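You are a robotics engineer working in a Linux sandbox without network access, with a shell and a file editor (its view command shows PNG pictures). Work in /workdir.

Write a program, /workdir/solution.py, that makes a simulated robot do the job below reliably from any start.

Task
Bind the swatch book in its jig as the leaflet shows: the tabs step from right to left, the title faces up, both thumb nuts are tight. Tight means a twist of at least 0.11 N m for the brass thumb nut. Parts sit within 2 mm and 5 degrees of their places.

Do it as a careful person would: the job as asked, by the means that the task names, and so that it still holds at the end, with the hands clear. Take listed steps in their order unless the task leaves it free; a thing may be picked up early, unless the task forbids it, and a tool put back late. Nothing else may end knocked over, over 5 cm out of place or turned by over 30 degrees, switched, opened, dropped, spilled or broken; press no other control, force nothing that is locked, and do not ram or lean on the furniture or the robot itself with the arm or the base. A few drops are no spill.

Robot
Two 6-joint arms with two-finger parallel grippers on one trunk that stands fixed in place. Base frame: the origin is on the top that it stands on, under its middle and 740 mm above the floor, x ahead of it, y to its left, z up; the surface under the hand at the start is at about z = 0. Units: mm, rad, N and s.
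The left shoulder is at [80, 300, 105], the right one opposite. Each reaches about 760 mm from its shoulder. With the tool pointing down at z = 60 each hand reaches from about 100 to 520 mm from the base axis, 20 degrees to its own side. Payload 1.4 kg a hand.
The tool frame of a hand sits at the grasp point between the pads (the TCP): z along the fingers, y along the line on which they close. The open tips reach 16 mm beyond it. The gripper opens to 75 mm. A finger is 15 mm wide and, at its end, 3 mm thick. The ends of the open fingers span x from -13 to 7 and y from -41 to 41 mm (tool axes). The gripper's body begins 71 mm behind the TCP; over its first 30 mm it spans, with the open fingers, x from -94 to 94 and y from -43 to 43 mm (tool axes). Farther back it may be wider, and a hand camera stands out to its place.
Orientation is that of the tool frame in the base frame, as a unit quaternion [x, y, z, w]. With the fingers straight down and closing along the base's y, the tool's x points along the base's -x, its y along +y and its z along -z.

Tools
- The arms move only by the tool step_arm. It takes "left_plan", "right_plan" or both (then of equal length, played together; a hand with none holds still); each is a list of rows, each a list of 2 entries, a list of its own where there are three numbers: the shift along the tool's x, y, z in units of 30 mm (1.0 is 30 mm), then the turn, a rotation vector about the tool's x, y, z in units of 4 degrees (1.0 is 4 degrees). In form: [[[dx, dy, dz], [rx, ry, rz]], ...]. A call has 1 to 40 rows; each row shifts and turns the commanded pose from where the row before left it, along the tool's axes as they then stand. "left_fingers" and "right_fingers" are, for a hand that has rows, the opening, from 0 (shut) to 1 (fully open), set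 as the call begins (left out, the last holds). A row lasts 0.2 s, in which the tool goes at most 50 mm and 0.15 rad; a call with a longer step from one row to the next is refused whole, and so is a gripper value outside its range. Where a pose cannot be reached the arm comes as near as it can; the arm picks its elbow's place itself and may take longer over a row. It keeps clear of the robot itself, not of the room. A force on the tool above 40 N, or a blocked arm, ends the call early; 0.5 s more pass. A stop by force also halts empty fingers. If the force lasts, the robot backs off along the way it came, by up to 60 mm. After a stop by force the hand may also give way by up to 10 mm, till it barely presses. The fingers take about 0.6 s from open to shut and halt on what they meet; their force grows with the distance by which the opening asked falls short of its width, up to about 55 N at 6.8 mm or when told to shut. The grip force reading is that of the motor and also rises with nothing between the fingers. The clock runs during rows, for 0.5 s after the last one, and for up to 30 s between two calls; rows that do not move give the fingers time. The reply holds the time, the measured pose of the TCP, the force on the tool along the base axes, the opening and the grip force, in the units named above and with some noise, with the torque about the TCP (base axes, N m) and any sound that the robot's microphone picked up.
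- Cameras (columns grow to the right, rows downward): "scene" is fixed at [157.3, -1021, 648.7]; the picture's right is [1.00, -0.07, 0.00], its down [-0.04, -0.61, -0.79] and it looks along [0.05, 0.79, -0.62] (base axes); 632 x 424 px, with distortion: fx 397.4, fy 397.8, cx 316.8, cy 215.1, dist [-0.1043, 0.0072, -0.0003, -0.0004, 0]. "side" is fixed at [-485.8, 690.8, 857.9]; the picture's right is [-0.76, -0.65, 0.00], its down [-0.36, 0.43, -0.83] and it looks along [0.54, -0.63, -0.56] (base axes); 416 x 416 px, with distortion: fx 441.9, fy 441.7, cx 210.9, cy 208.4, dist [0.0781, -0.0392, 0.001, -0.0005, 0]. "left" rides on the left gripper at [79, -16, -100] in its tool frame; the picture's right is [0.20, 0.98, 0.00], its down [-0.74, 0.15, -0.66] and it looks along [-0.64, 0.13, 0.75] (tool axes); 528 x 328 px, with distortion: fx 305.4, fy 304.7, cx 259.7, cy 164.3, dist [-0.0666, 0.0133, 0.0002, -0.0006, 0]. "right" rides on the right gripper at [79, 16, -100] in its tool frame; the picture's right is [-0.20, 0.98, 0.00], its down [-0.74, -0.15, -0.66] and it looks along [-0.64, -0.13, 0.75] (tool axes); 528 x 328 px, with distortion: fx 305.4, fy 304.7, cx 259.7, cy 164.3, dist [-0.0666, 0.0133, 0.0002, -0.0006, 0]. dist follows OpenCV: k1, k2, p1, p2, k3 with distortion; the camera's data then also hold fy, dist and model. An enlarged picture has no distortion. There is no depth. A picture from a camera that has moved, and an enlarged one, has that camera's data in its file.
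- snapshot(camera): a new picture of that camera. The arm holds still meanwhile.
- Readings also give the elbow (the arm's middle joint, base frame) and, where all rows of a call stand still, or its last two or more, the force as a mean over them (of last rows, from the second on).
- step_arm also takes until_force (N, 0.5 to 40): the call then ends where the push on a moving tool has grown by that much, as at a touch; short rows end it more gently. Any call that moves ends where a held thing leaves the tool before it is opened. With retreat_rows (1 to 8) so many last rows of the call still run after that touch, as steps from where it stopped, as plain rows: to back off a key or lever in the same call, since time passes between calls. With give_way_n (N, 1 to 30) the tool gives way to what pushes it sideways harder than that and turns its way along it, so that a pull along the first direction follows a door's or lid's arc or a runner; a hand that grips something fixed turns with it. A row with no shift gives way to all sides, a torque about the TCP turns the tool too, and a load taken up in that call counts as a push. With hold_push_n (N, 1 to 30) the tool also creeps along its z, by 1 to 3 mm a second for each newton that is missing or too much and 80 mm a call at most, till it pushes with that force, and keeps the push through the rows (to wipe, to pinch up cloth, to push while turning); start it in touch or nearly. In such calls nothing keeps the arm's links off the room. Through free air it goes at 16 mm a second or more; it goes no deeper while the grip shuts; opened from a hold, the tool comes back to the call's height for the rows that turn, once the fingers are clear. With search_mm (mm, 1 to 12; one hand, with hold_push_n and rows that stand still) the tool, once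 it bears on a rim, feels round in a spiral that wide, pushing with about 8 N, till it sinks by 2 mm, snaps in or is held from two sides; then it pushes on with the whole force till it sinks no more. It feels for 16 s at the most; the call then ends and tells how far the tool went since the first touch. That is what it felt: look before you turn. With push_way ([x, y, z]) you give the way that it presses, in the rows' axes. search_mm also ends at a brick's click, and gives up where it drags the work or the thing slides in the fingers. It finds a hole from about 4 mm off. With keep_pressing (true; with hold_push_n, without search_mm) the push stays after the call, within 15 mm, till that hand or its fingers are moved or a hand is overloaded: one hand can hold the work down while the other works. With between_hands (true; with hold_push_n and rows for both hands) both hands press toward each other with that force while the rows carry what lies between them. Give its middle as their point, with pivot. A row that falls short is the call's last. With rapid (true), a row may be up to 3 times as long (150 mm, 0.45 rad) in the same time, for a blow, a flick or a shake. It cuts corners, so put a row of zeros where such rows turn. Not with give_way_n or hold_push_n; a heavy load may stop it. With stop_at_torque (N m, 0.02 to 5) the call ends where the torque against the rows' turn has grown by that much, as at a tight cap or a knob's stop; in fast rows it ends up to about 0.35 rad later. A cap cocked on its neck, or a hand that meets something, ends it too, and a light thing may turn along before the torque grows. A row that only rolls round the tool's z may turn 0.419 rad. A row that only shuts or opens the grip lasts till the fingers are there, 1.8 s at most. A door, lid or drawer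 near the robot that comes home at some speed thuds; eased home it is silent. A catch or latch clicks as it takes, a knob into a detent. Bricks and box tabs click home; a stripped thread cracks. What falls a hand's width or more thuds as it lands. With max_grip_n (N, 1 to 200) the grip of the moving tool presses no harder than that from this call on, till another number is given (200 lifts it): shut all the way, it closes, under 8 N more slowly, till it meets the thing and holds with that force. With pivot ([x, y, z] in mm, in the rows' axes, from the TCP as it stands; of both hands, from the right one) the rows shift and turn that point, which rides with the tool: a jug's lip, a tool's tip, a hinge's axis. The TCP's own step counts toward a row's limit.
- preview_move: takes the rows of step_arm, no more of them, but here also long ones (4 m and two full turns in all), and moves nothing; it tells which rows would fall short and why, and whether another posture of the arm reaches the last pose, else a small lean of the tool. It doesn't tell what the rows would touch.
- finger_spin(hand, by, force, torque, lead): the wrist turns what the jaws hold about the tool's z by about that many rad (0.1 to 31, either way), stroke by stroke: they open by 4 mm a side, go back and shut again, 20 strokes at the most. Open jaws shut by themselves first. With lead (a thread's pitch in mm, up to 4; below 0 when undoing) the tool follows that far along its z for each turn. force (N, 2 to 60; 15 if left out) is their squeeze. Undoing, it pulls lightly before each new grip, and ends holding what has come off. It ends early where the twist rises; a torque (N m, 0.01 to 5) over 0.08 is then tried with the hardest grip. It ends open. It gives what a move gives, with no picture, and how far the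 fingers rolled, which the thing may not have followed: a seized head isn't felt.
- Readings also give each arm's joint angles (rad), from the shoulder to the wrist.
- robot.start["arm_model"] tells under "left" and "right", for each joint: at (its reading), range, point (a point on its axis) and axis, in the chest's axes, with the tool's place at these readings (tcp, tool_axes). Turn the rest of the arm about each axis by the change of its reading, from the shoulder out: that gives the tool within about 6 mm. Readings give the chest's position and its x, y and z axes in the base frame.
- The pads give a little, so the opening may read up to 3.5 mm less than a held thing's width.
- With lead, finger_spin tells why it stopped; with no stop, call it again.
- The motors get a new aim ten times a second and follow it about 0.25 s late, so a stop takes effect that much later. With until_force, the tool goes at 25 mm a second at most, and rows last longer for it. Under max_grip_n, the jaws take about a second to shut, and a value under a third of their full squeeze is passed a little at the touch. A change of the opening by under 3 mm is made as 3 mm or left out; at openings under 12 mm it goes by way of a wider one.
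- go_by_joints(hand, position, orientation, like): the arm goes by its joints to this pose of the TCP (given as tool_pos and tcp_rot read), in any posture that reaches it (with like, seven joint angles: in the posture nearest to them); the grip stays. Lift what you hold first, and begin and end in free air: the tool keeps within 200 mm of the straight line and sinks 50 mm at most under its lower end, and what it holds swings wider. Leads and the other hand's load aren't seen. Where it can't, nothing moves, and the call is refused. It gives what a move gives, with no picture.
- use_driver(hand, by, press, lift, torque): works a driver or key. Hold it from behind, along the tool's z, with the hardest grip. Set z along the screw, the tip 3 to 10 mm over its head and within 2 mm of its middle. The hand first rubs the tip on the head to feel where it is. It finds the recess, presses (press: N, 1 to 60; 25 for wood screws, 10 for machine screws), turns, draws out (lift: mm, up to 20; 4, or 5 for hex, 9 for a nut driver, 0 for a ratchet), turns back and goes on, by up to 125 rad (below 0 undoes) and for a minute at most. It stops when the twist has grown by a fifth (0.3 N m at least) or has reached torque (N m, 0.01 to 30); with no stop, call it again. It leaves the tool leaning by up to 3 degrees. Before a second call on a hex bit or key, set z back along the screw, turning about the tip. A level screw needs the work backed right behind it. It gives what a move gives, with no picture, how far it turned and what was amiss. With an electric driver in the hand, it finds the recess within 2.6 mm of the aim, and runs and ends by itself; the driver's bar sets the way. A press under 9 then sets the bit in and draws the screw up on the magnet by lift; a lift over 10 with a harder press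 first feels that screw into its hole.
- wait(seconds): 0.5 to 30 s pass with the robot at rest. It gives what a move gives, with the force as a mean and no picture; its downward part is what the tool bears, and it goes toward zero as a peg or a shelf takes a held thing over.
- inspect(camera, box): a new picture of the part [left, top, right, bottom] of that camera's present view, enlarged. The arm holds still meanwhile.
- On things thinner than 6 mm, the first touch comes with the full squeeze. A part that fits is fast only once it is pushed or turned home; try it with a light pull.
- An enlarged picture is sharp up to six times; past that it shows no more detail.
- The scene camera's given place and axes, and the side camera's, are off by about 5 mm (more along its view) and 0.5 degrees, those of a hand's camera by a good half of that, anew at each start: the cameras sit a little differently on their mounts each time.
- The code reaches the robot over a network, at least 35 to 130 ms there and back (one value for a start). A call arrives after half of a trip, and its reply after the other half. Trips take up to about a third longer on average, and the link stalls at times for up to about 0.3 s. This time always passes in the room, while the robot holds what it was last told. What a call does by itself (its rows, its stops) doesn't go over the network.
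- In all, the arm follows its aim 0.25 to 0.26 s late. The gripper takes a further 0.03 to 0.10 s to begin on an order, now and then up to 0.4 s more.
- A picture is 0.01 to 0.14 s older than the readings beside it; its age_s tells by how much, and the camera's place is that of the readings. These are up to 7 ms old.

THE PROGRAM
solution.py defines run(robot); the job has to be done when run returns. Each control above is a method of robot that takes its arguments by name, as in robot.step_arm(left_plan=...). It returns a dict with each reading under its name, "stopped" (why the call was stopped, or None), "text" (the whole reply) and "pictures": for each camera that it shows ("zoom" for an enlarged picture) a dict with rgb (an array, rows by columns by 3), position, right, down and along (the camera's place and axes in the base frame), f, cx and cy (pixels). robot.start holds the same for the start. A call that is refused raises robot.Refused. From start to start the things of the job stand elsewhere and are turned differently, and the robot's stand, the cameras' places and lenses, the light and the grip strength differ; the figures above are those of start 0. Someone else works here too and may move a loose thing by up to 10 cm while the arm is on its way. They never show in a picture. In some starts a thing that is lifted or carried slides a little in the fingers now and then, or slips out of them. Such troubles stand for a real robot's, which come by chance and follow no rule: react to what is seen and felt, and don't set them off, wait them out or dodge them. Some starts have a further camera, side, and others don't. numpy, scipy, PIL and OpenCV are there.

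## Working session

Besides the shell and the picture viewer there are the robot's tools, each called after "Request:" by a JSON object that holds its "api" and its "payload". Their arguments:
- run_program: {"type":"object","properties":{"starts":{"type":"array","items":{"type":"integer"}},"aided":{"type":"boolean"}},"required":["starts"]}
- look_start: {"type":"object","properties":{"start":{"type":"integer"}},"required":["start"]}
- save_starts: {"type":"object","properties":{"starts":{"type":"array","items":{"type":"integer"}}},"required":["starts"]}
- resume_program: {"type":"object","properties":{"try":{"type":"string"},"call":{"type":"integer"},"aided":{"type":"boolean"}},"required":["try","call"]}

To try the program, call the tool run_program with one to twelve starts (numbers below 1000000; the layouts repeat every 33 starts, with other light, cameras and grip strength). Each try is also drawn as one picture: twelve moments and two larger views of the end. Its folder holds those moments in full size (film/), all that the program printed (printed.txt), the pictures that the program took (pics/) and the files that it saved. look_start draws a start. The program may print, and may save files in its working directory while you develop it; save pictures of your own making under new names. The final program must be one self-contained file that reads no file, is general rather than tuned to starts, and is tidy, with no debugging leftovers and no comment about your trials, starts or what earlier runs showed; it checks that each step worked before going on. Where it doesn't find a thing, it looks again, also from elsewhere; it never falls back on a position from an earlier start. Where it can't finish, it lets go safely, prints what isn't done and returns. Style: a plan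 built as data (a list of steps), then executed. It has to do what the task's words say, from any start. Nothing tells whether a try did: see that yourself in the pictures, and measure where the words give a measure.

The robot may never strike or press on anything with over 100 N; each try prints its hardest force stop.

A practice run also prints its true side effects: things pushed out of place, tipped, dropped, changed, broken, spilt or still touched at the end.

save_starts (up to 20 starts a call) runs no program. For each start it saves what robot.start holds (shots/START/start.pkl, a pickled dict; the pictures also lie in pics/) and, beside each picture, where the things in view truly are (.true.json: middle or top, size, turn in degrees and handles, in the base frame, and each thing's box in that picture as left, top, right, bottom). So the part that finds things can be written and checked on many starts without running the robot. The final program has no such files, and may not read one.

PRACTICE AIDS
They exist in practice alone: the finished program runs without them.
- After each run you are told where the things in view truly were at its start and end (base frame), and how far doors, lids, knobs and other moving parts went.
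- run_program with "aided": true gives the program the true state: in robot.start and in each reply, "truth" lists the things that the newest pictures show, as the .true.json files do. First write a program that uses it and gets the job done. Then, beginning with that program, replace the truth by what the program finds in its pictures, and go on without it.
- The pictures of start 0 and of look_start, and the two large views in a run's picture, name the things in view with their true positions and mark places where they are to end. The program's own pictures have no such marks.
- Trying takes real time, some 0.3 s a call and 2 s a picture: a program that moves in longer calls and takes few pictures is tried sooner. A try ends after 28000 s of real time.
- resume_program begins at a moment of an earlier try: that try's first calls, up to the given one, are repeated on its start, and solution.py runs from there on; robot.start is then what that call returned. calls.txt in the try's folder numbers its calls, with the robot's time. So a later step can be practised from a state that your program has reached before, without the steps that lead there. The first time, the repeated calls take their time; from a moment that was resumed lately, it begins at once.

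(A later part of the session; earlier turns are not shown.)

```bash
cd /workdir; cat mk.sh; wc -l src/*.py; cat src/p1.py src/p2.py
```

```text
cd /workdir/src; cat p1.py p2.py p3.py p4.py p5.py p6.py p7.py dbg.py $1 > ../solution.py; python3 -m py_compile ../solution.py
   13 src/dbg.py
   29 src/e10.py
   30 src/e11.py
   52 src/e6.py
   68 src/e7.py
    9 src/e8.py
   14 src/e9.py
  136 src/p1.py
  236 src/p2.py
  181 src/p3.py
  167 src/p4.py
  165 src/p5.py
   56 src/p6.py
  184 src/p7.py
 1340 total
"""Bind the swatch book: nine boards, the front cover, two washers and two thumb nuts go on the jig's posts.

Lengths are in mm and angles in rad. A pose is a 4 x 4 matrix. The frame of a part lies in the middle of its
underside; a board's x runs along it and its y points to the edge with the holes, as do the jig's.
"""
from collections import namedtuple

import cv2
import numpy as np
from scipy.spatial.transform import Rotation

# ---------------------------------------------------------------- geometry

DEG = np.pi / 180


def turn(vector):
    return cv2.Rodrigues(np.array(vector, float))[0]


def turn_vector(matrix):
    return Rotation.from_matrix(matrix).as_rotvec()


def pose(axes, position):
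    result = np.eye(4)
    result[:3, :3], result[:3, 3] = axes, position
    return result


def shift(x=0.0, y=0.0, z=0.0, yaw=0.0):
    return pose(turn([0, 0, yaw]), (x, y, z))


def nudge(six):
    """The pose of a small shift and turn, given as six numbers."""
    return pose(turn(six[3:]), six[:3])


def offset(place):
    return np.r_[place[:3, 3], turn_vector(place[:3, :3])]


def inv(place):
    return pose(place[:3, :3].T, -place[:3, :3].T @ place[:3, 3])


def carry(place, points):
    return np.asarray(points, float) @ place[:3, :3].T + place[:3, 3]


def yaw_of(place):
    return np.arctan2(place[1, 0], place[0, 0])


def levelled(place, z=None):
    return shift(place[0, 3], place[1, 3], place[2, 3] if z is None else z, yaw_of(place))


def lean_of(place):
    return np.arccos(np.clip(place[2, 2], -1, 1))


def apart(one, other):
    return np.linalg.norm(one[:2, 3] - other[:2, 3])


def unit(vectors):
    return vectors / (np.linalg.norm(vectors, axis=-1, keepdims=True) + 1e-12)


def box_corners(low, high):
    return np.array([(x, y, z) for x in (low[0], high[0]) for y in (low[1], high[1]) for z in (low[2], high[2])], float)


class Chain:
    """The kinematics of one arm, in the joint angles that it reads."""

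    JOINTS = [0, 1, 3, 4, 5, 6]

    def __init__(self, start, side):
        model = start['arm_model'][side]
        chest = pose(np.array(start['chest axes']).T, start['chest position'])
        self.zero = np.array(model['at'])[self.JOINTS]
        self.limits = np.array(model['range'])[self.JOINTS].T
        self.points = carry(chest, np.array(model['point'])[self.JOINTS])
        self.axes = unit(np.array(model['axis'])[self.JOINTS] @ chest[:3, :3].T)
        self.tool = chest @ pose(Rotation.from_matrix(np.array(model['tool_axes']).T).as_matrix(), model['tcp'])
        self.foot = self.points[0, :2]

    def motion(self, q):
        """The tool's pose, and how it shifts and turns with each joint."""
        axes, points, place = np.empty((6, 3)), np.empty((6, 3)), np.eye(4)
        for i in range(6):
            axes[i], points[i] = place[:3, :3] @ self.axes[i], carry(place, self.points[i])
            bend = turn(self.axes[i] * (q[i] - self.zero[i]))
            place = place @ pose(bend, self.points[i] - bend @ self.points[i])
        place = place @ self.tool
        return place, np.vstack([np.cross(axes, place[:3, 3] - points).T, axes.T])

    def forward(self, q):
        return self.motion(q)[0]

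    def inverse(self, targets):
        """The joint angles, elbow up, for one pose of the tool or for many; NaN where the arm is too short."""
        def flat(vectors, outward):
            return (vectors[..., :2] * outward).sum(-1) + 1j * vectors[..., 2]

        def angles(tool):
            centre = (tool @ np.r_[wrist, 1])[..., :3] - (*self.foot, 0)
            outward = unit(centre[..., :2])
            across = np.stack([-outward[..., 1], outward[..., 0], 0 * outward[..., 0]], -1)
            x, z = tool[..., :3, 0], tool[..., :3, 2]
            swing = unit(np.cross(across, z))
            return (flat(centre, outward), np.arctan2(outward[..., 1], outward[..., 0]), np.angle(-flat(swing, outward)),
                    np.arcsin((z * across).sum(-1)), np.arctan2((x * np.cross(z, swing)).sum(-1), (x * swing).sum(-1)))

        wrist = carry(inv(self.tool), self.points[5] + self.axes[5] * ((self.points[4] - self.points[5]) @ self.axes[5]))
        centre0, *home = angles(self.tool)
        centre, *wanted = angles(targets)
        bearing, pitch, sway, roll = (new - old for new, old in zip(wanted, home))
        shoulder, elbow, hand = flat(self.points[1:4] - (*self.foot, 0), np.array([np.cos(home[0]), np.sin(home[0])]))
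        span = centre + (hand - centre0) * np.exp(1j * pitch) - shoulder
        upper, fore = abs(elbow - shoulder), abs(hand - elbow)
        with np.errstate(invalid='ignore'):
            arm = upper * np.exp(1j * (np.angle(span) + np.arccos((upper ** 2 + abs(span) ** 2 - fore ** 2) / (2 * upper * abs(span)))))
            first, second = np.angle(arm / (elbow - shoulder)), np.angle((span - arm) / (hand - elbow))
        signs = np.sign([self.axes[0, 2], 1, 1, 1, self.axes[4] @ np.cross(self.axes[1], self.tool[:3, 2]), self.axes[5] @ self.tool[:3, 2]])
        q = self.zero + signs * np.stack([bearing, -first, first - second, second - pitch, -sway, roll], -1)
        return (q + np.pi) % (2 * np.pi) - np.pi

    def slack(self, q):
        """How far the joints are from their nearest limit."""
        return np.nan_to_num(np.minimum(q - self.limits[0], self.limits[1] - q).min(-1), nan=-1.0)


# ---------------------------------------------------------------- shapes

BOARD = np.array([150.0, 44.0, 3.0])
HOLES = np.array([[-40.0, 10.0, 0.0], [40.0, 10.0, 0.0]])
HOLE_RADIUS = 3.25
TAB_WIDTH, TAB_DEPTH, TAB_PITCH = 16.0, 12.0, 16.75
WASHER = np.array([22.0, 22.0, 4.0])
NUT = np.array([20.0, 20.0, 12.0])
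POSTS = np.array([[-40.0, 16.0, 52.0], [40.0, 16.0, 52.0]])
BACK_COVER_TOP = 11.0
SLAT_TOP = 12.0
FINGER_END = 16.0


def line(start, end, count, trim=0.06):
    """Points on an edge, each with the edge's direction there."""
    start, end = np.array(start, float), np.array(end, float)
    along = np.linspace(trim, 1 - trim, count)[:, None]
    return np.c_[start + along * (end - start), np.tile(unit(end - start), (count, 1))]


def arc(centre, radius, count, middle=0.0, span=2 * np.pi):
    angle = middle + span * ((np.arange(count) + 0.5) / count - 0.5)
    cos, sin, zero = np.cos(angle), np.sin(angle), np.zeros(count)
    return np.c_[np.array(centre, float) + radius * np.c_[cos, sin, zero], -sin, cos, zero]


def rim(low, high, eye, step):
    """The outline of a flat box: the top edge of each side, or its bottom edge where the eye sees that side."""
    corners = np.array([(low[0], low[1]), (high[0], low[1]), (high[0], high[1]), (low[0], high[1])], float)
    edges = []
    for start, end in zip(corners, np.roll(corners, -1, 0)):
        way = end - start
        z = low[2] if (eye[:2] - start) @ (way[1], -way[0]) > 0 else high[2]
        length = np.linalg.norm(way)
        edges.append(line((*start, z), (*end, z), max(2, int(length / step)), 2.5 / length))
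    return np.vstack(edges)


def tab_box(tab):
    return (tab - TAB_WIDTH / 2, -BOARD[1] / 2 - TAB_DEPTH, 0), (tab + TAB_WIDTH / 2, -BOARD[1] / 2, BOARD[2])


def plain_outline(eye):
    """What all boards have in common."""
    return np.vstack([rim(BOARD * (-0.5, -0.5, 0), BOARD * (0.5, 0.5, 1), eye, 4)]
                     + [arc(hole + (0, 0, BOARD[2]), HOLE_RADIUS, 16) for hole in HOLES])


def board_outline(tab):
    """A board with its tab at that x, or with None the front cover and its title."""
    def outline(eye):
        body = plain_outline(eye)
        if tab is None:
            body = body[(body[:, 1] > -21.9) | (np.abs(body[:, 0]) > 58)]
            mark = rim((-55.4, -20.85, BOARD[2]), (55.4, -2.6, BOARD[2]), eye, 5)
        else:
            body = body[(body[:, 1] > -21.9) | (np.abs(body[:, 0] - tab) > TAB_WIDTH / 2 + 1.5)]
            mark = rim(*tab_box(tab), eye, 3)
            mark = mark[mark[:, 1] < -22.1]
        return np.vstack([body, mark])
    return outline


def washer_outline(eye):
    return np.vstack([arc((0, 0, WASHER[2]), WASHER[0] / 2, 40), arc((0, 0, WASHER[2]), 2.9, 20)])


def nut_outline(eye):
    facing, radius = np.arctan2(eye[1], eye[0]), 9.7
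    flank = radius * unit(np.cross((0, 0, 1), eye))
    return np.vstack([arc((0, 0, 0), radius, 24, facing, 3), arc((0, 0, 10), radius, 24, facing + np.pi, 3),
                      line(flank, flank + (0, 0, 10), 4), line(-flank, -flank + (0, 0, 10), 4)])


def unhidden(edges, eye, low, high):
    """The edge points that a box does not hide from the eye."""
    sight = eye - edges[:, :3]
    sight[np.abs(sight) < 1e-9] = 1e-9
    first, second = (low - edges[:, :3]) / sight, (high - edges[:, :3]) / sight
    enters, leaves = np.minimum(first, second).max(1), np.maximum(first, second).min(1)
    return edges[(leaves <= np.maximum(enters, 0)) | (enters >= 1)]


def jig_outline(top, tabs=()):
    """The fixed parts of the jig that show beside a stack of that height."""
    def outline(eye):
        edges = [rim((-95, -45, 8), (95, 45, 8), eye, 5)]
        for post, end in zip(POSTS, (-1, 1)):
            block = rim((75.5, -24, 10.6), (87.6, 24, 10.6), eye, 3)
            edges.append(block[block[:, 0] > 75.6] * (end, 1, 1, end, 1, 1))
            block = rim((40, 28.5, 10.6), (70, 40.5, 10.6), eye, 3)
            edges += [block[block[:, 1] > 28.6] * (end, side, 1, end, side, 1) for side in (-1, 1)]
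            across = 2.5 * unit(np.cross((0, 0, 1), eye - post))
            edges += [line(post * (1, 1, 0) + (0, 0, 12) + flank, post - (0, 0, 3) + flank, 16) for flank in (across, -across)]
        edges = np.vstack(edges)
        if top > BACK_COVER_TOP:
            for low, high in [((-75, -16, 0), (75, 28, top))] + [tab_box(tab) + np.array((0, 6, z)) for tab, z in tabs]:
                edges = unhidden(edges, eye, np.add(low, (-1.2, -1.2, 0)), np.add(high, (1.2, 1.2, 0.5)))
        return edges
    return outline


def finger_outline(gap):
    """The ends of both fingers in the tool's frame."""
    one = np.vstack([line((5.83, 2.97, 14), (5.97, 5.69, -2), 12, 0), line((2, 0, 16.26), (-5, 0, 16.26), 6, 0),
                     line((-8.02, 0, 14), (-26.69, 0, -10), 12, 0), line((5.78, 1.4, 16), (5.78, 2.2, 16), 4, 0)])
    one[:, 1] += gap / 2
    return lambda eye: np.vstack([one, one * (1, -1, 1, 1, -1, 1)])


def finger_solids(gap):
    """Convex pieces, in the tool's frame, that cover the fingers and the gripper's body."""
    end = np.array([(6, 0, 16.3), (6, 3, 16), (-7, 0, 16.3), (-7, 3, 16), (6, 0, -3), (6, 6, -3), (-21, 0, -3)], float)
    root = np.array([(6, 0, -3), (6, 6, -3), (-21, 0, -3), (-62, 0, -55), (6, 0, -62), (6, 24, -60), (6, 21, -49),
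                     (-62, 14, -62)], float)
    pieces = [(piece + (0, gap / 2, 0)) * (1, side, 1) for piece in (end, root) for side in (-1, 1)]
    return pieces + [box_corners((-90, -45, -75), (8, 45, -68))]


# ---------------------------------------------------------------- pictures and edge fitting

Fit = namedtuple('Fit', 'place change prior spread share count')


def variances(*sigmas):
    return np.diag(np.square(sigmas))


class View:
    """One picture with its lens, and a mask of what the hand hides in it."""

    def __init__(self, picture, arm):
        self.arm, self.q = arm, arm.q
        self.image = np.asarray(picture['rgb'], np.float32)
        self.size = np.array(self.image.shape[1::-1])
        self.focal = np.array([picture['f'], picture.get('fy', picture['f'])], float)
        self.centre = np.array([picture['cx'], picture['cy']], float)
        self.lens = np.array(picture.get('dist', np.zeros(5)), float)
        self.hidden = np.zeros(self.image.shape[:2], np.uint8)

    @property
    def camera(self):
        return self.arm.tool_at(self.q) @ self.arm.mount

    def project(self, points):
        depth = np.maximum(points[..., 2], 1.0)
        x, y = points[..., 0] / depth, points[..., 1] / depth
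        square = x * x + y * y
        k1, k2, p1, p2, k3 = self.lens
        bounded = np.minimum(square, 1.5)
        gain = 1 + bounded * (k1 + bounded * (k2 + bounded * k3))
        return self.centre + self.focal * np.stack([x * gain + 2 * p1 * x * y + p2 * (bounded + 2 * np.minimum(x * x, 1.5)),
                                                    y * gain + 2 * p2 * x * y + p1 * (bounded + 2 * np.minimum(y * y, 1.5))], -1)

    def ground(self, pixels, z):
        """The points at that height of the room that the pixels show."""
        lens = np.array([[self.focal[0], 0, self.centre[0]], [0, self.focal[1], self.centre[1]], [0, 0, 1]])
        flat = cv2.undistortPoints(np.reshape(pixels, (-1, 1, 2)).astype(float), lens, self.lens)[:, 0]
        camera = self.camera
        rays = np.c_[flat, np.ones(len(flat))] @ camera[:3, :3].T
        return camera[:3, 3] + rays * (z - camera[2, 3]) / np.minimum(rays[:, 2:], -0.05)

    def pixels(self, points):
        """Where points of the room show."""
        return self.project(carry(inv(self.camera), points))

    def sample(self, pixels, image=None):
        pixels = np.atleast_3d(pixels.T).T.astype(np.float32)
        return cv2.remap(self.image if image is None else image, pixels[..., 0], pixels[..., 1], cv2.INTER_LINEAR,
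                         borderMode=cv2.BORDER_REPLICATE)

    def shows(self, pixels):
        inside = ((pixels > 2) & (pixels < self.size - 3)).all(-1)
        return inside & (self.sample(pixels, self.hidden).reshape(inside.shape) == 0)

    def hide(self, solids, margin=1.2):
        """Mask convex solids, given by their corners in the camera's frame, with a margin in mm."""
        for corners in solids:
            hull = cv2.convexHull(np.round(np.clip(self.project(corners), -8000, 8000)).astype(np.int32))
            width = 2 + margin * self.focal[0] / max(corners[:, 2].mean(), 100)
            cv2.fillConvexPoly(self.hidden, hull, 255)
            cv2.polylines(self.hidden, [hull], True, 255, int(2 * width))

    def edges_across(self, pixels, normals, reach):
        """Along each normal, where the colour steps and how strongly."""
        steps = np.arange(-np.ceil(reach) - 3, np.ceil(reach) + 3.01, 0.5)
        track = pixels[:, None] + steps[None, :, None] * normals[:, None]
        aside = np.c_[-normals[:, 1], normals[:, 0]][:, None]
        profile = sum(self.sample(track + k * aside) for k in (-1, 0, 1)) / 3
        taps = np.arange(-4, 5)
        kernel = taps * np.exp(-taps ** 2 / 4.0)
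        slope = np.linalg.norm(cv2.filter2D(profile, -1, (2 * kernel / (kernel @ taps)).astype(np.float32)[None]), axis=2)
        before, here, after = slope[:, 5:-7], slope[:, 6:-6], slope[:, 7:-5]
        peak = (here > before) & (here >= after) & (here > 2.5)
        where = steps[6:-6] + 0.25 * (before - after) / np.minimum(before - 2 * here + after, -1e-6)
        return np.where(peak, where, 1e3), np.where(peak, here, 0)


def fit_outline(view, expected, outline, reaches, doubt, start=None):
    """Move a thing's pose in the camera's frame till its outline lies on the edges that a view shows.

    reaches: how far, in mm, the edges are sought in each round. doubt: the covariance of the expected pose, along
    and about the thing's axes. The result has the new pose, its covariance, and the share and count of the
    outline's visible points that found their edge.
    """
    place, prior = expected if start is None else start, np.linalg.inv(doubt)
    for reach in reaches:
        edges = outline(inv(place)[:3, 3])
        edges = edges[view.shows(view.project(carry(place, edges[:, :3])))]
        if len(edges) < 6:
            return Fit(expected, np.zeros(6), doubt, doubt, 0.0, 0)
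        model = edges[:, :3]
        points = carry(place, model)
        pixels = view.project(points)
        way = unit(view.project(points + 0.1 * edges[:, 3:] @ place[:3, :3].T) - pixels)
        normals = np.c_[-way[:, 1], way[:, 0]]
        scale = view.focal[0] / max(np.median(points[:, 2]), 50)
        wide = max(1.5, reach * scale)
        where, strengths = view.edges_across(pixels, normals, wide)
        for _ in range(3):
            points = carry(place, model)
            miss = where - ((view.project(points) - pixels) * normals).sum(1)[:, None]
            best = np.arange(len(miss)), np.argmax(np.minimum(strengths, 15) * np.exp(-2 * (miss / wide) ** 2), 1)
            miss = miss[best]
            weight = np.maximum(0, 1 - (miss / wide) ** 2) ** 2 * np.minimum(strengths[best] / 8, 1)
            weight /= 0.6 ** 2 + (0.2 * scale) ** 2 + (0.1 * wide) ** 2
            slope = normals * view.focal / points[:, 2:]
            slope = np.c_[slope, -(slope * points[:, :2]).sum(1) / points[:, 2]] @ place[:3, :3]
            jacobian = np.c_[slope, np.cross(model, slope)]
            weight_sum = prior + jacobian.T @ (jacobian * weight[:, None])
            pull = jacobian.T @ (weight * np.clip(miss, -wide, wide)) - prior @ offset(inv(expected) @ place)
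            place = place @ nudge(np.linalg.solve(weight_sum, pull))
    found = int((np.abs(miss) < max(0.7, 0.3 * scale)).sum())
    return Fit(place, offset(inv(expected) @ place), doubt, np.linalg.inv(weight_sum), found / len(miss), found)
```

```bash
cd /workdir; cat src/p3.py src/p4.py
```

```text
# ---------------------------------------------------------------- the arm

class Trouble(Exception):
    """A step did not work out."""


class Arm:
    """One arm with its camera.

    The joints stop short of their command by a lag that depends on the way they last turned, and read off their
    true angles. Both are learnt during the work: the lag from the readings, the offsets from the pictures.
    """

    def __init__(self, robot, side):
        self.robot, self.side = robot, side
        self.chain = Chain(robot.start, side)
        self.errors = np.zeros(9)
        self.sag = np.zeros(6)
        self.friction = np.array([0.009, 0.016, 0.016, 0.024, 0.021, 0.021])
        self.way = np.ones(6)
        self.command = None
        self.read(robot.start)
        picture = robot.start['pictures'][side]
        axes = Rotation.from_matrix(np.c_[picture['right'], picture['down'], picture['along']]).as_matrix()
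        self.mount = inv(self.reading) @ pose(axes, picture['position'])
        self.first_view = View(picture, self)
        self.parked = False

    def read(self, reply):
        """Take the readings of a reply; the tool's pose refines the coarse joint angles."""
        self.reply = reply
        self.gap = reply[self.side + '_finger_gap']
        self.reading = pose(Rotation.from_quat(reply[self.side + '_tcp_rot']).as_matrix(), reply[self.side + '_tool_pos'])
        q = np.array(reply[self.side + '_joint angles'])[Chain.JOINTS]
        place, jacobian = self.chain.motion(q)
        noise = np.repeat([0.1, 0.0007], 3)
        miss = np.r_[self.reading[:3, 3] - place[:3, 3], turn_vector(self.reading[:3, :3] @ place[:3, :3].T)] / noise
        jacobian = jacobian / noise[:, None]
        self.q = q + np.linalg.solve(jacobian.T @ jacobian + np.eye(6) / 0.0006 ** 2, jacobian.T @ miss)

    def tool_at(self, q):
        return shift(*self.errors[6:]) @ self.chain.forward(q + self.errors[:6])

    @property
    def tool(self):
        return self.tool_at(self.q)

    def solve(self, targets):
        """The joint readings at which the tool truly has a pose."""
        return self.chain.inverse(shift(*-self.errors[6:]) @ targets) - self.errors[:6]

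    def sensitivity(self, q, place):
        """How a fixed thing seems to shift and turn, in its own axes, with each of the arm's errors."""
        jacobian = self.chain.motion(q + self.errors[:6])[1]
        jacobian[:3] += np.cross(jacobian[3:].T, place[:3, 3] - self.tool_at(q)[:3, 3]).T
        return -np.kron(np.eye(2), place[:3, :3].T) @ np.c_[jacobian, np.eye(6, 3)]

    def synchronise(self):
        """Set the commanded pose to where the tool is, so that it is known again."""
        self.command = self.q + self.sag
        place = self.chain.forward(self.command)
        self.read(self.robot.go_by_joints(hand=self.side, position=place[:3, 3].tolist(),
                                          orientation=Rotation.from_matrix(place[:3, :3]).as_quat().tolist(),
                                          like=list(self.reply[self.side + '_joint angles'])))

    def play(self, commands, speed=45.0, gap=None, **options):
        """Run the joint commands, at so many mm a row."""
        if self.command is None:
            self.synchronise()
        rows, last = [], self.chain.forward(self.command)
        for command in commands:
            change = command - self.command
            stride = np.abs(self.chain.motion(self.command + change / 2)[1] @ change)
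            count = int(1.15 * max(np.linalg.norm(stride[:3]) / speed, np.linalg.norm(stride[3:]) / 0.13, np.abs(change).max() / 0.14)) + 1
            for k in range(count):
                place = self.chain.forward(self.command + change * (k + 1) / count)
                step = offset(inv(last) @ place)
                rows.append([(step[:3] / 30).tolist(), (step[3:] / (4 * DEG)).tolist()])
                last = place
            self.command = command
        if gap is not None:
            options[self.side + '_fingers'] = min(1.0, gap / 75)
        for k in range(0, len(rows), 40):
            self.read(self.robot.step_arm(**{self.side + '_plan': rows[k:k + 40]}, **options))
            extra = [l for l in self.reply['text'].split('\n') if not l.startswith(('time_s', 'left_', 'right_', 'chest', 'right joints allow', 'left joints allow'))]  # DEBUG
            if extra: dbg('TEXT', self.side, extra, self.q, self.command)  # DEBUG
            if self.reply['stopped']:
                self.command = None
                raise Trouble(f"the {self.side} arm was stopped: {self.reply['stopped']}")
        if np.abs(self.q - self.command).max() > 0.12: dbg('ASTRAY', self.side, self.q, self.command, len(rows))  # DEBUG

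    def go(self, path, free=True, **options):
        """Take the joints through these readings, allowing for their lag, which a move in free air corrects."""
        if np.isnan(path).any():
            raise Trouble(f'the {self.side} arm cannot reach that far')
        self.parked = False
        commands, last = [], self.q
        for q in path:
            change = q - last
            self.way = np.where(np.abs(change) > 0.002, np.sign(change), self.way)
            commands.append(q + self.sag + self.way * self.friction)
            last = q
        self.play(commands, **options)
        if free:
            miss = np.clip(last - self.q, -0.02, 0.02) * (np.abs(change) > 0.008)
            self.sag = self.sag + 0.5 * miss
            self.friction = self.friction + 0.15 * miss * self.way

    def overhead(self, target, height):
        """Joint readings with the tool at least that high over a pose; it leans outward where it must."""
        q = self.solve(shift(z=max(0, height - target[2, 3])) @ target)
        if np.isnan(q).any():
            q = self.solve(target) - (0, (height - target[2, 3]) / 400, 0, 0, 0, 0)
        return np.clip(q, self.chain.limits[0] + 0.04, self.chain.limits[1] - 0.04)

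    def travel(self, target, height=90, **options):
        """Up, across and down to a pose."""
        self.go([self.overhead(self.tool, height), self.overhead(target, height), self.overhead(target, 0)], **options)

    def settle(self, target):
        """Come down to a pose from just above it, every joint turning the way it will turn further down."""
        goal = self.solve(target)
        above = self.solve(shift(z=6) @ target)
        way = np.where([0, 1, 1, 1, 0, 0], np.sign(goal - above), 1)
        self.go([above - way * (0.012, 0.006, 0.006, 0.012, 0.012, 0.012), goal], speed=6)

    def creep(self, target, speed=4):
        """A short move that carries on from the last one: each joint keeps the lag that it has."""
        change = self.solve(target) - self.q
        if np.isnan(change).any():
            raise Trouble(f'the {self.side} arm cannot reach that far')
        if self.command is None:
            self.synchronise()
        way = np.where(np.abs(change) > 0.005, np.sign(change), self.way)
        step = np.where(way * change > 0, change, 0) + (way - self.way) * self.friction
        self.way = way
        self.play([self.command + step], speed)

    def sink(self, target, give=4.0):
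        """Go down to a pose in short moves. Where something holds the tool back by so many mm, stop and tell so."""
        held_back = 0.0
        while (height := self.tool[2, 3] - target[2, 3]) > 0.5:
            aim = height - np.clip(0.6 * height, min(height, 2.5), 6)
            self.creep(shift(z=aim) @ target)
            held_back = max(0, held_back + self.tool[2, 3] - target[2, 3] - aim)
            dbg('     sink', aim, self.tool[:3, 3] - target[:3, 3], held_back, self.reply[self.side + '_ft_force'])  # DEBUG
            if held_back > give:
                return False
        return True

    def grip(self, gap, rows=3, **options):
        if self.command is None:
            self.synchronise()
        self.play([self.command] * rows, gap=gap, **options)

    def masked(self, picture):
        view = View(picture, self)
        view.hide([carry(inv(self.mount), solid) for solid in finger_solids(self.gap)])
        return view

    def look(self):
        return self.masked(self.robot.snapshot(camera=self.side)['pictures'][self.side])

    def zoom(self, point, width):
        """An enlarged picture of so many mm around a point of the room."""
        lens, point = self.first_view, carry(inv(self.tool @ self.mount), point)
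        size = lens.size * np.clip(lens.focal[0] * width / point[2] / lens.size[0], 1 / 6, 1)
        corner = np.clip(lens.project(point) - size / 2, 0, lens.size - size)
        box = [int(side) for side in np.r_[corner, corner + size]]
        return self.masked(self.robot.inspect(camera=self.side, box=box)['pictures']['zoom'])

    def find_mount(self, view):
        """Find where the camera truly sits from the fingertips in a view."""
        doubt = variances(4, 4, 4, 0.005, 0.005, 0.005)
        fit = max((fit_outline(view, inv(self.mount) @ shift(x, y, z), finger_outline(self.gap), (3, 1.5, 0.7, 0.5), doubt)
                   for x in (-6, 0, 6) for y in (-4, 0, 4) for z in (-4, 4)), key=lambda fit: fit.count)
        if fit.share > 0.85:
            self.mount = inv(fit.place)
        return fit.share > 0.85


# ---------------------------------------------------------------- the things and the map

class Thing:
    """A part or the jig. Its place is None till it has been found."""

    def __init__(self, name, kind, size, outline, tab=None):
        self.name, self.kind, self.size, self.outline, self.tab = name, kind, size, outline, tab
        self.place = None
        self.loose = kind != 'jig'
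        self.round = kind in ('washer', 'nut')
        self.support = SLAT_TOP if kind in ('board', 'washer') else 0.0

    def covers(self, points, margin=0):
        """Which points of the room lie over it, or within a margin of it."""
        return (np.abs(carry(inv(self.place), points)[..., :2]) < self.size[:2] / 2 + margin).all(-1)

    def solids(self):
        """Convex pieces that cover it."""
        if self.kind != 'board':
            return [np.vstack([arc((0, 0, z), self.size[0] / 2, 16)[:, :3] for z in (0, self.size[2])])]
        body = box_corners(BOARD * (-0.5, -0.5, 0), BOARD * (0.5, 0.5, 1))
        return [body] if self.tab is None else [body, box_corners(*tab_box(self.tab))]


class Map:
    """A Kalman filter over the arms' errors and the places of all things."""

    def __init__(self, arms, things):
        self.slots, end = {}, 0
        for member, size in [(arm, 9) for arm in arms] + [(thing, 6) for thing in things]:
            self.slots[member], end = slice(end, end + size), end + size
        self.spread = np.zeros((end, end))
        self.last_seen_from = {arm: arm.q for arm in arms}
        for arm in arms:
            self.loosen(arm, [0.03] * 6 + [8, 8, 4])

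    def loosen(self, member, sigmas):
        self.spread[self.slots[member], self.slots[member]] += variances(*sigmas)

    def put(self, thing, place, sigmas):
        """Take a thing to be at a new place, give or take so much along and about its axes."""
        thing.place = place
        self.spread[self.slots[thing]] = self.spread[:, self.slots[thing]] = 0
        self.loosen(thing, sigmas)

    def effect(self, view, place, thing=None):
        effect = np.zeros((6, len(self.spread)))
        effect[:, self.slots[view.arm]] = view.arm.sensitivity(view.q, place)
        if thing:
            effect[:, self.slots[thing]] = np.eye(6)
        return effect

    def doubt(self, view, place, thing=None):
        """The covariance of a pose as that view's camera sees it."""
        moved = min(1.0, np.abs(view.q - self.last_seen_from[view.arm]).max())
        self.last_seen_from[view.arm] = view.q
        self.loosen(view.arm, np.sqrt(moved) * np.repeat([0.004, 0.7], (6, 3)))
        effect = self.effect(view, place, thing)
        play = effect[:, self.slots[view.arm]] * np.repeat([0.0007, 0.1], (6, 3))
        return effect @ self.spread @ effect.T + play @ play.T

    def measure(self, view, thing, reaches, starts=(np.eye(4),), outline=None):
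        """The best fit of a thing in a view, from several starts around its expected pose."""
        expected, doubt = inv(view.camera) @ thing.place, self.doubt(view, thing.place, thing)
        return max((fit_outline(view, expected, outline or thing.outline, reaches, doubt, expected @ start) for start in starts),
                   key=lambda fit: fit.count - 0.1 * surprise(fit))

    def correct(self, effect, doubt, change, spread=0.0):
        gain = self.spread @ effect.T @ np.linalg.inv(doubt)
        self.spread -= gain @ (doubt - spread) @ gain.T
        self.spread = (self.spread + self.spread.T) / 2
        change = gain @ change
        for member, slot in self.slots.items():
            if isinstance(member, Arm):
                member.errors = member.errors + change[slot]
            elif member.place is not None:
                member.place = member.place @ nudge(change[slot])

    def learn(self, view, thing, fit):
        self.correct(self.effect(view, thing.place, thing), fit.prior, fit.change, fit.spread)
        if thing.loose:
            self.level(thing)

    def level(self, thing):
        """Take a thing to lie flat on the slats or on the table, if it seems to; its usual support is the likelier."""
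        effect = np.eye(len(self.spread))[self.slots[thing]][2:5]
        doubt = effect @ self.spread @ effect.T + variances(0.2, 0.002, 0.002)
        misses = [offset(inv(thing.place) @ levelled(thing.place, z))[2:5] for z in (thing.support, SLAT_TOP - thing.support)]
        odds = [miss @ np.linalg.solve(doubt + variances(1.0, 0.02, 0.02), miss) for miss in misses] + np.array([0, 10])
        if odds.min() < 22:
            self.correct(effect, doubt, misses[odds.argmin()])


def surprise(fit):
    return fit.change @ np.linalg.solve(fit.prior, fit.change)


# ---------------------------------------------------------------- finding things

TABLE = np.stack(np.meshgrid(np.arange(-40, 760, 2.0), np.arange(-860, 660, 2.0), [0.0], indexing='ij'), -1)[:, :, 0]
ANYWHERE = (40, 40, 8, 0.08, 0.08, 0.2)


def plain_patches(view, tolerance):
    """The borders, as points of the room, and the masks of the patches of even colour in a view."""
    smooth = cv2.GaussianBlur(np.log(view.image + 25), (0, 0), 1.0)
    slope = np.sqrt((cv2.Sobel(smooth, -1, 1, 0) ** 2 + cv2.Sobel(smooth, -1, 0, 1) ** 2).mean(2)) / 8
    even = (slope < tolerance + 1.5 * np.median(slope)) & (view.hidden == 0)
    count, labels, stats, _ = cv2.connectedComponentsWithStats(even.astype(np.uint8), connectivity=4)
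    for label in 1 + np.flatnonzero(stats[1:, cv2.CC_STAT_AREA] > 300):
        mask = (labels == label).astype(np.uint8)
        border = max(cv2.findContours(mask, cv2.RETR_EXTERNAL, cv2.CHAIN_APPROX_SIMPLE)[0], key=len)
        yield view.ground(border, SLAT_TOP)[:, :2].astype(np.float32), mask


def oblong_guesses(view, width):
    """For each patch that may be the top of a board of that width, the poses that the board could have."""
    for tolerance in (0.01, 0.035):
        for border, _ in plain_patches(view, tolerance):
            centre, (long, short), angle = cv2.minAreaRect(border)
            if long < short:
                long, short, angle = short, long, angle + 90
            if 95 < long < 175 and width - 24 < short < width + 22:
                spare = BOARD[0] - long - 6
                yield [shift(*centre, 0, angle * DEG + flip) @ shift(along, short / 2 + 3 - width / 2)
                       for flip in (0, np.pi) for along in ((0,) if spare < 8 else (-spare / 2, spare / 2))]


def recognise(view, place, boards):
    """Which board has that pose in the camera's frame: the one whose tab, or title, shows there."""
    def tone(xs, ys):
        pixels = view.project(carry(place, [(x, y, BOARD[2]) for x in xs for y in ys]))
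        shown = view.shows(pixels)
        return np.median(np.log(view.sample(pixels[shown])[0] + 25), 0) if shown.mean() > 0.5 else np.full(3, np.nan)

    body = tone((-65, -55, -25, -10, 10, 25, 55, 65), [9])
    if np.linalg.norm(tone(range(-50, 51, 10), (-19, -12, -6)) - body) > 0.5:
        return next(board for board in boards if board.tab is None)
    matches = [board for board in boards if board.tab is not None
               and np.linalg.norm(tone(board.tab + np.array((-3.5, 0, 3.5)), (-25, -28, -30)) - body) < 0.2]
    return matches[0] if len(matches) == 1 else None


def round_guesses(view, kind):
    """Places for a washer, which is bluer than all around it, or for a nut, which is yellower."""
    z, sign, least = (SLAT_TOP, 1, 0.05) if kind == 'washer' else (0, -1, 0.18)
    pixels = view.pixels(TABLE + (0, 0, z + 5))
    colour = np.log(view.sample(pixels) + 25)
    hue = sign * cv2.GaussianBlur(colour[..., 2] - colour[..., 0], (0, 0), 0.8)
    hue[~view.shows(pixels)] = np.nan
    ways = [np.array([np.cos(angle), np.sin(angle)]) for angle in np.arange(12) * np.pi / 6]
    steps = np.stack([np.roll(hue, np.round(3.3 * way).astype(int), (0, 1)) - np.roll(hue, np.round(8 * way).astype(int), (0, 1))
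                      for way in ways])
    score = cv2.GaussianBlur(np.sort(np.nan_to_num(steps), 0)[2], (0, 0), 0.7)
    peaks = np.argwhere((score > least) & (score == cv2.dilate(score, np.ones((11, 11)))))
    return [shift(*TABLE[i, j, :2], z) for i, j in peaks]


def bare_table(view):
    """Where a view shows the bare table."""
    mask = np.zeros_like(view.hidden)
    for border, patch in plain_patches(view, 0.025):
        if cv2.contourArea(border) > 25000:
            mask |= patch
    pixels = view.pixels(TABLE)
    return view.shows(pixels) & (view.sample(pixels, mask) > 0)
```

```bash
cd /workdir; cat src/p5.py src/p6.py
```

```text
# ---------------------------------------------------------------- the survey

def surveying(bearing, hand):
    """A posture in which the camera looks straight down from high up, clear of the fingers to one side."""
    return np.array([bearing, -0.1, 1.6, 1.5, 1.57 + 0.7 * hand, -1.57 * hand])


LOOKOUTS = {'right': [surveying(bearing, 1) for bearing in (-1.0, -0.6, -0.2, 0.2, 0.6, 1.0, 1.4)]
            + [surveying(bearing, -1) for bearing in (0.5, 0.15)],
            'left': [surveying(bearing, 1) for bearing in (-0.2, 0.2, 0.6, 1.0, 1.4)]
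            + [surveying(bearing, -1) for bearing in (0.5, 0.15)]}
OTHER_LOOKOUTS = np.array([(0, 0, 0, 0, 0, 0), (-0.2, 0.15, -0.25, 0, 0, 0), (-0.1, -0.15, 0.1, 0, 0, 0)])
TUCKED = np.array([0.0, 1.55, 1.5, 1.57, 0.0])
PARKED = np.array([-0.7, -0.3, 1.9, 1.5, 1.57, 0.0])


def around(step):
    return [shift(x, y) for x in (0, -step, step) for y in (0, -step, step)]


class Workplace:
    """The arms, the things, and what is known of their places."""

    def __init__(self, robot, parts):
        self.robot, self.parts = robot, parts
        self.arms = [Arm(robot, side) for side in ('right', 'left')]
        self.jig = Thing('jig', 'jig', np.array([230.0, 90.0, 8.0]), jig_outline(BACK_COVER_TOP))
        self.things = [self.jig] + parts
        self.map = Map(self.arms, self.things)
        self.bare = np.zeros(TABLE.shape[:2], bool)
        self.extent = [arm.chain.foot for arm in self.arms]
        self.surveys = 0

    def raise_arm(self, arm, posture, **options):
        """Take an arm up from the table to a posture."""
        path = [posture]
        if arm.tool[2, 3] < 170:
            path = [arm.overhead(arm.tool, 110), np.r_[arm.q[0], TUCKED], posture]
        arm.go(path, **options)

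    def park(self, arm):
        if not arm.parked:
            self.raise_arm(arm, PARKED)
            arm.parked = True

    def engage(self, arm):
        """Clear the way for one arm."""
        for other in self.arms:
            if other is not arm:
                self.park(other)

    def look_from(self, arm, posture):
        self.engage(arm)
        self.raise_arm(arm, posture, gap=0)

    def survey(self):
        """Look over the table from above, each time from other places, and put all loose things on the map."""
        change = OTHER_LOOKOUTS[self.surveys % len(OTHER_LOOKOUTS)]
        self.surveys += 1
        for part in self.parts:
            if part.loose:
                part.place = None
        views = []
        for arm in self.arms:
            for posture in LOOKOUTS[arm.side]:
                self.look_from(arm, posture + change)
                views.append(arm.look())
                self.sight_oblongs(views[-1])
        for view in views:
            if any(thing.place is None and not thing.round for thing in self.things):
                self.sight_oblongs(view)
        self.bare = np.any([bare_table(view) for view in views], 0)
        self.views = views  # DEBUG
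        for kind in ('nut', 'washer'):
            self.sight_rounds(views, [part for part in self.parts if part.kind == kind])
        for thing in self.things:
            if thing.place is not None:
                self.extent += list(carry(thing.place, box_corners(-thing.size / 2, thing.size / 2))[:, :2])

    def free_spots(self, part):
        """Poses on the bare table, amid the work, in which a part and the fingers have room; and a cost for each."""
        bare = self.bare.copy()
        for other in self.things:
            if other.place is not None and other is not part:
                bare &= ~other.covers(TABLE, 6)
        clearance = 2 * cv2.distanceTransform(np.pad(bare, 1).astype(np.uint8), cv2.DIST_L2, 5)[1:-1, 1:-1]
        hull = cv2.convexHull(np.array(self.extent, np.float32))
        spots = np.array([shift(x, y, 0, yaw) for x, y, _ in TABLE[::7, ::7][clearance[::7, ::7] > 44]
                          if cv2.pointPolygonTest(hull, (x, y), True) > 45
                          for yaw in ([0] if part.round else np.arange(0, 360, 15) * DEG)]).reshape(-1, 4, 4)
        room = np.full(len(spots), 70.0)
        for along in [0] if part.round else (-48, -24, 0, 24, 48):
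            cells = np.round(((spots @ (along, 0, 0, 1))[:, :2] - TABLE[0, 0, :2]) / 2).astype(int)
            room = np.minimum(room, clearance[tuple(np.clip(cells, 0, np.array(bare.shape) - 1).T)])
        return spots[room > 44], (70 - room[room > 44]) / 8

    def guess(self, view, place, outline, reaches, start=None):
        """Fit an outline about a place where nothing is on the map yet."""
        return fit_outline(view, inv(view.camera) @ place, outline, reaches,
                           self.map.doubt(view, place) + variances(*ANYWHERE), start)

    def sight(self, view, thing, seen):
        """Correct the map by a thing's pose in the camera's frame, or put the thing there."""
        place = view.camera @ seen
        fit = None if thing.place is None else self.map.measure(view, thing, (2, 1), [inv(thing.place) @ place])
        if fit is None or fit.share < 0.7 or surprise(fit) > 40:
            place = levelled(place, thing.support)
            check = self.guess(view, place, thing.outline, (2, 1), seen)
            if check.share < 0.75 or not (thing.loose or thing.place is None):
                return False
            self.map.put(thing, place, ANYWHERE if thing.loose else (40, 40, 0.1, 0.001, 0.001, 0.2))
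            fit = self.map.measure(view, thing, (2, 1), [inv(place) @ view.camera @ check.place])
        self.map.learn(view, thing, fit)
        return True

    def sight_oblongs(self, view):
        """Find the jig and the loose boards that a view shows, and tell which."""
        boards = [part for part in self.parts if part.kind == 'board']
        seen = []
        for width, height, outline, least in ((56, 0, self.jig.outline, 150), (BOARD[1], SLAT_TOP, plain_outline, 80)):
            for places in oblong_guesses(view, width):
                if any(thing.covers(places[0][:3, 3]) for thing in seen):
                    continue
                fit = max((self.guess(view, shift(z=height) @ place, outline, (8, 4, 2, 1)) for place in places),
                          key=lambda fit: fit.count)
                if fit.share > 0.78 and fit.count > least:
                    thing = recognise(view, fit.place, boards) if outline is plain_outline else self.jig
                    if thing and (thing.loose or thing is self.jig) and self.sight(view, thing, fit.place):
                        seen.append(thing)
        return seen

    def sight_rounds(self, views, parts):
        """Find those of the washers, or of the nuts, that have no place; an enlarged picture confirms each."""
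        def is_known(view, place):
            point = view.pixels(place[:3, 3])
            return any(np.linalg.norm(view.pixels(part.place[:3, 3]) - point) < 16 * view.focal[0] / view.camera[2, 3]
                       for part in parts if part.place is not None)

        if all(part.place is not None for part in parts):
            return
        outline = parts[0].outline
        fits = [(view, self.guess(view, place, outline, (3, 1.5))) for view in views for place in round_guesses(view, parts[0].kind)]
        for view, fit in sorted(fits, key=lambda pair: -pair[1].share * pair[1].count):
            wanted = next((part for part in parts if part.place is None), None)
            place = levelled(view.camera @ fit.place)
            if wanted and fit.share > 0.78 and not is_known(view, place):
                if np.abs(view.arm.q - view.q).max() > 0.01 or view.arm.parked:
                    self.look_from(view.arm, view.q)
                close = view.arm.zoom(place[:3, 3], 80)
                fit = max((self.guess(close, place @ start, outline, (3, 1.5, 0.7)) for start in around(4)), key=lambda fit: fit.count)
                dbg('round', wanted.name, place[:3, 3], fit.share, fit.count, (close.camera @ fit.place)[:3, 3])  # DEBUG
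                if fit.share > 0.75 and -10 < (close.camera @ fit.place)[2, 3] < 25:
                    self.sight(close, wanted, fit.place)

    def track(self, view, thing, step, least):
        """Look for a thing within some steps of where the map has it, and correct the map if it is there."""
        fit = self.map.measure(view, thing, (step, step / 2, 0.7), around(step))
        good = fit.share > least and fit.count > 20 and surprise(fit) < 40
        dbg('  track', thing.name, fit.change * D6, '%.2f' % fit.share, fit.count, 's%.0f' % surprise(fit), 'sd', np.sqrt(np.diag(fit.prior))[:3], np.sqrt(np.diag(fit.spread))[:3], good)  # DEBUG
        pic(thing.name, view, [(fit.place, thing.outline, G_ if good else R_)])  # DEBUG
        if good:
            self.map.learn(view, thing, fit)
        return good


# ---------------------------------------------------------------- choosing arm, grip and way

Route = namedtuple('Route', 'arm grip spot')
FINGERS_DOWN = pose(np.diag([1.0, -1.0, -1.0]), (0, 0, FINGER_END))
RELAY_COST = 12.0


def grips_of(part):
    """Ways to hold a part with the fingertips level with its underside: the tool's pose in its frame, and a cost."""
    sites = [(0, 0, 0)]
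    if part.kind == 'board':
        sites = [(x, yaw, abs(x * np.cos(yaw) - 14) / 30) for x in (-25, -13, 13, 25) for yaw in (0, np.pi)
                 if part.tab is None or abs(x - part.tab) > 22]
    return [(shift(x, 0, 6.5 * np.sin(tilt), yaw) @ pose(turn([0, tilt, 0]), (0, 0, 0)) @ FINGERS_DOWN, cost + 8 * tilt + 12 * tilt ** 2)
            for x, yaw, cost in sites for tilt in np.array([0, 8, 16, 24]) * DEG]


def stance(arm, part, places):
    """A part's poses as an arm is to take them: a round part counts as facing the arm's foot."""
    if not part.round:
        return places
    places = np.array(places)
    x = unit(np.concatenate([arm.chain.foot - places[..., :2, 3], 0 * places[..., :1, 3]], -1))
    places[..., :3, :3] = np.stack([x, np.cross((0, 0, 1), x), x * 0 + (0, 0, 1)], -1)
    return places


def effort(arm, tools):
    """How awkward poses of the tool, and those a little higher, are for an arm; infinite if it cannot take them."""
    room = (np.linalg.norm(tools[..., :2, 3] - arm.chain.foot, axis=-1) - 120) / 200
    for rise in (0, 25):
        q = arm.solve(shift(z=rise) @ tools)
        room = np.minimum(room, np.minimum(arm.chain.slack(q), np.nan_to_num(q[..., 2] - 0.42)))
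    return np.where(room > 0.06, 0.25 / np.maximum(room, 0.06), np.inf)


def plan_route(arms, part, goals, spots, spot_costs):
    """The arm and grip to pick a part with, and the spot to set it down at if that grip cannot take it to the goals."""
    holds = [(arm, grip, cost) for arm in arms for grip, cost in grips_of(part)]

    def costs(places):
        return np.array([cost + effort(arm, stance(arm, part, places) @ grip) for arm, grip, cost in holds])

    upright = np.array([part.kind != 'nut' or grip[2, 2] < -0.999 for _, grip, _ in holds])
    direct = np.where(upright, costs(np.array(goals)).max(1), np.inf)
    at_spots, remaining = costs(spots), direct
    for _ in range(2):
        by_spots = at_spots + spot_costs + RELAY_COST + (at_spots + remaining[:, None]).min(0)
        remaining = np.minimum(direct, by_spots.min(1, initial=np.inf))
    total = costs(part.place[None])[:, 0] + remaining
    best = total.argmin()
    if np.isinf(total[best]):
        raise Trouble(f'no arm can bring the {part.name} to the jig')
    return Route(*holds[best][:2], None if direct[best] <= remaining[best] else spots[by_spots[best].argmin()])
```

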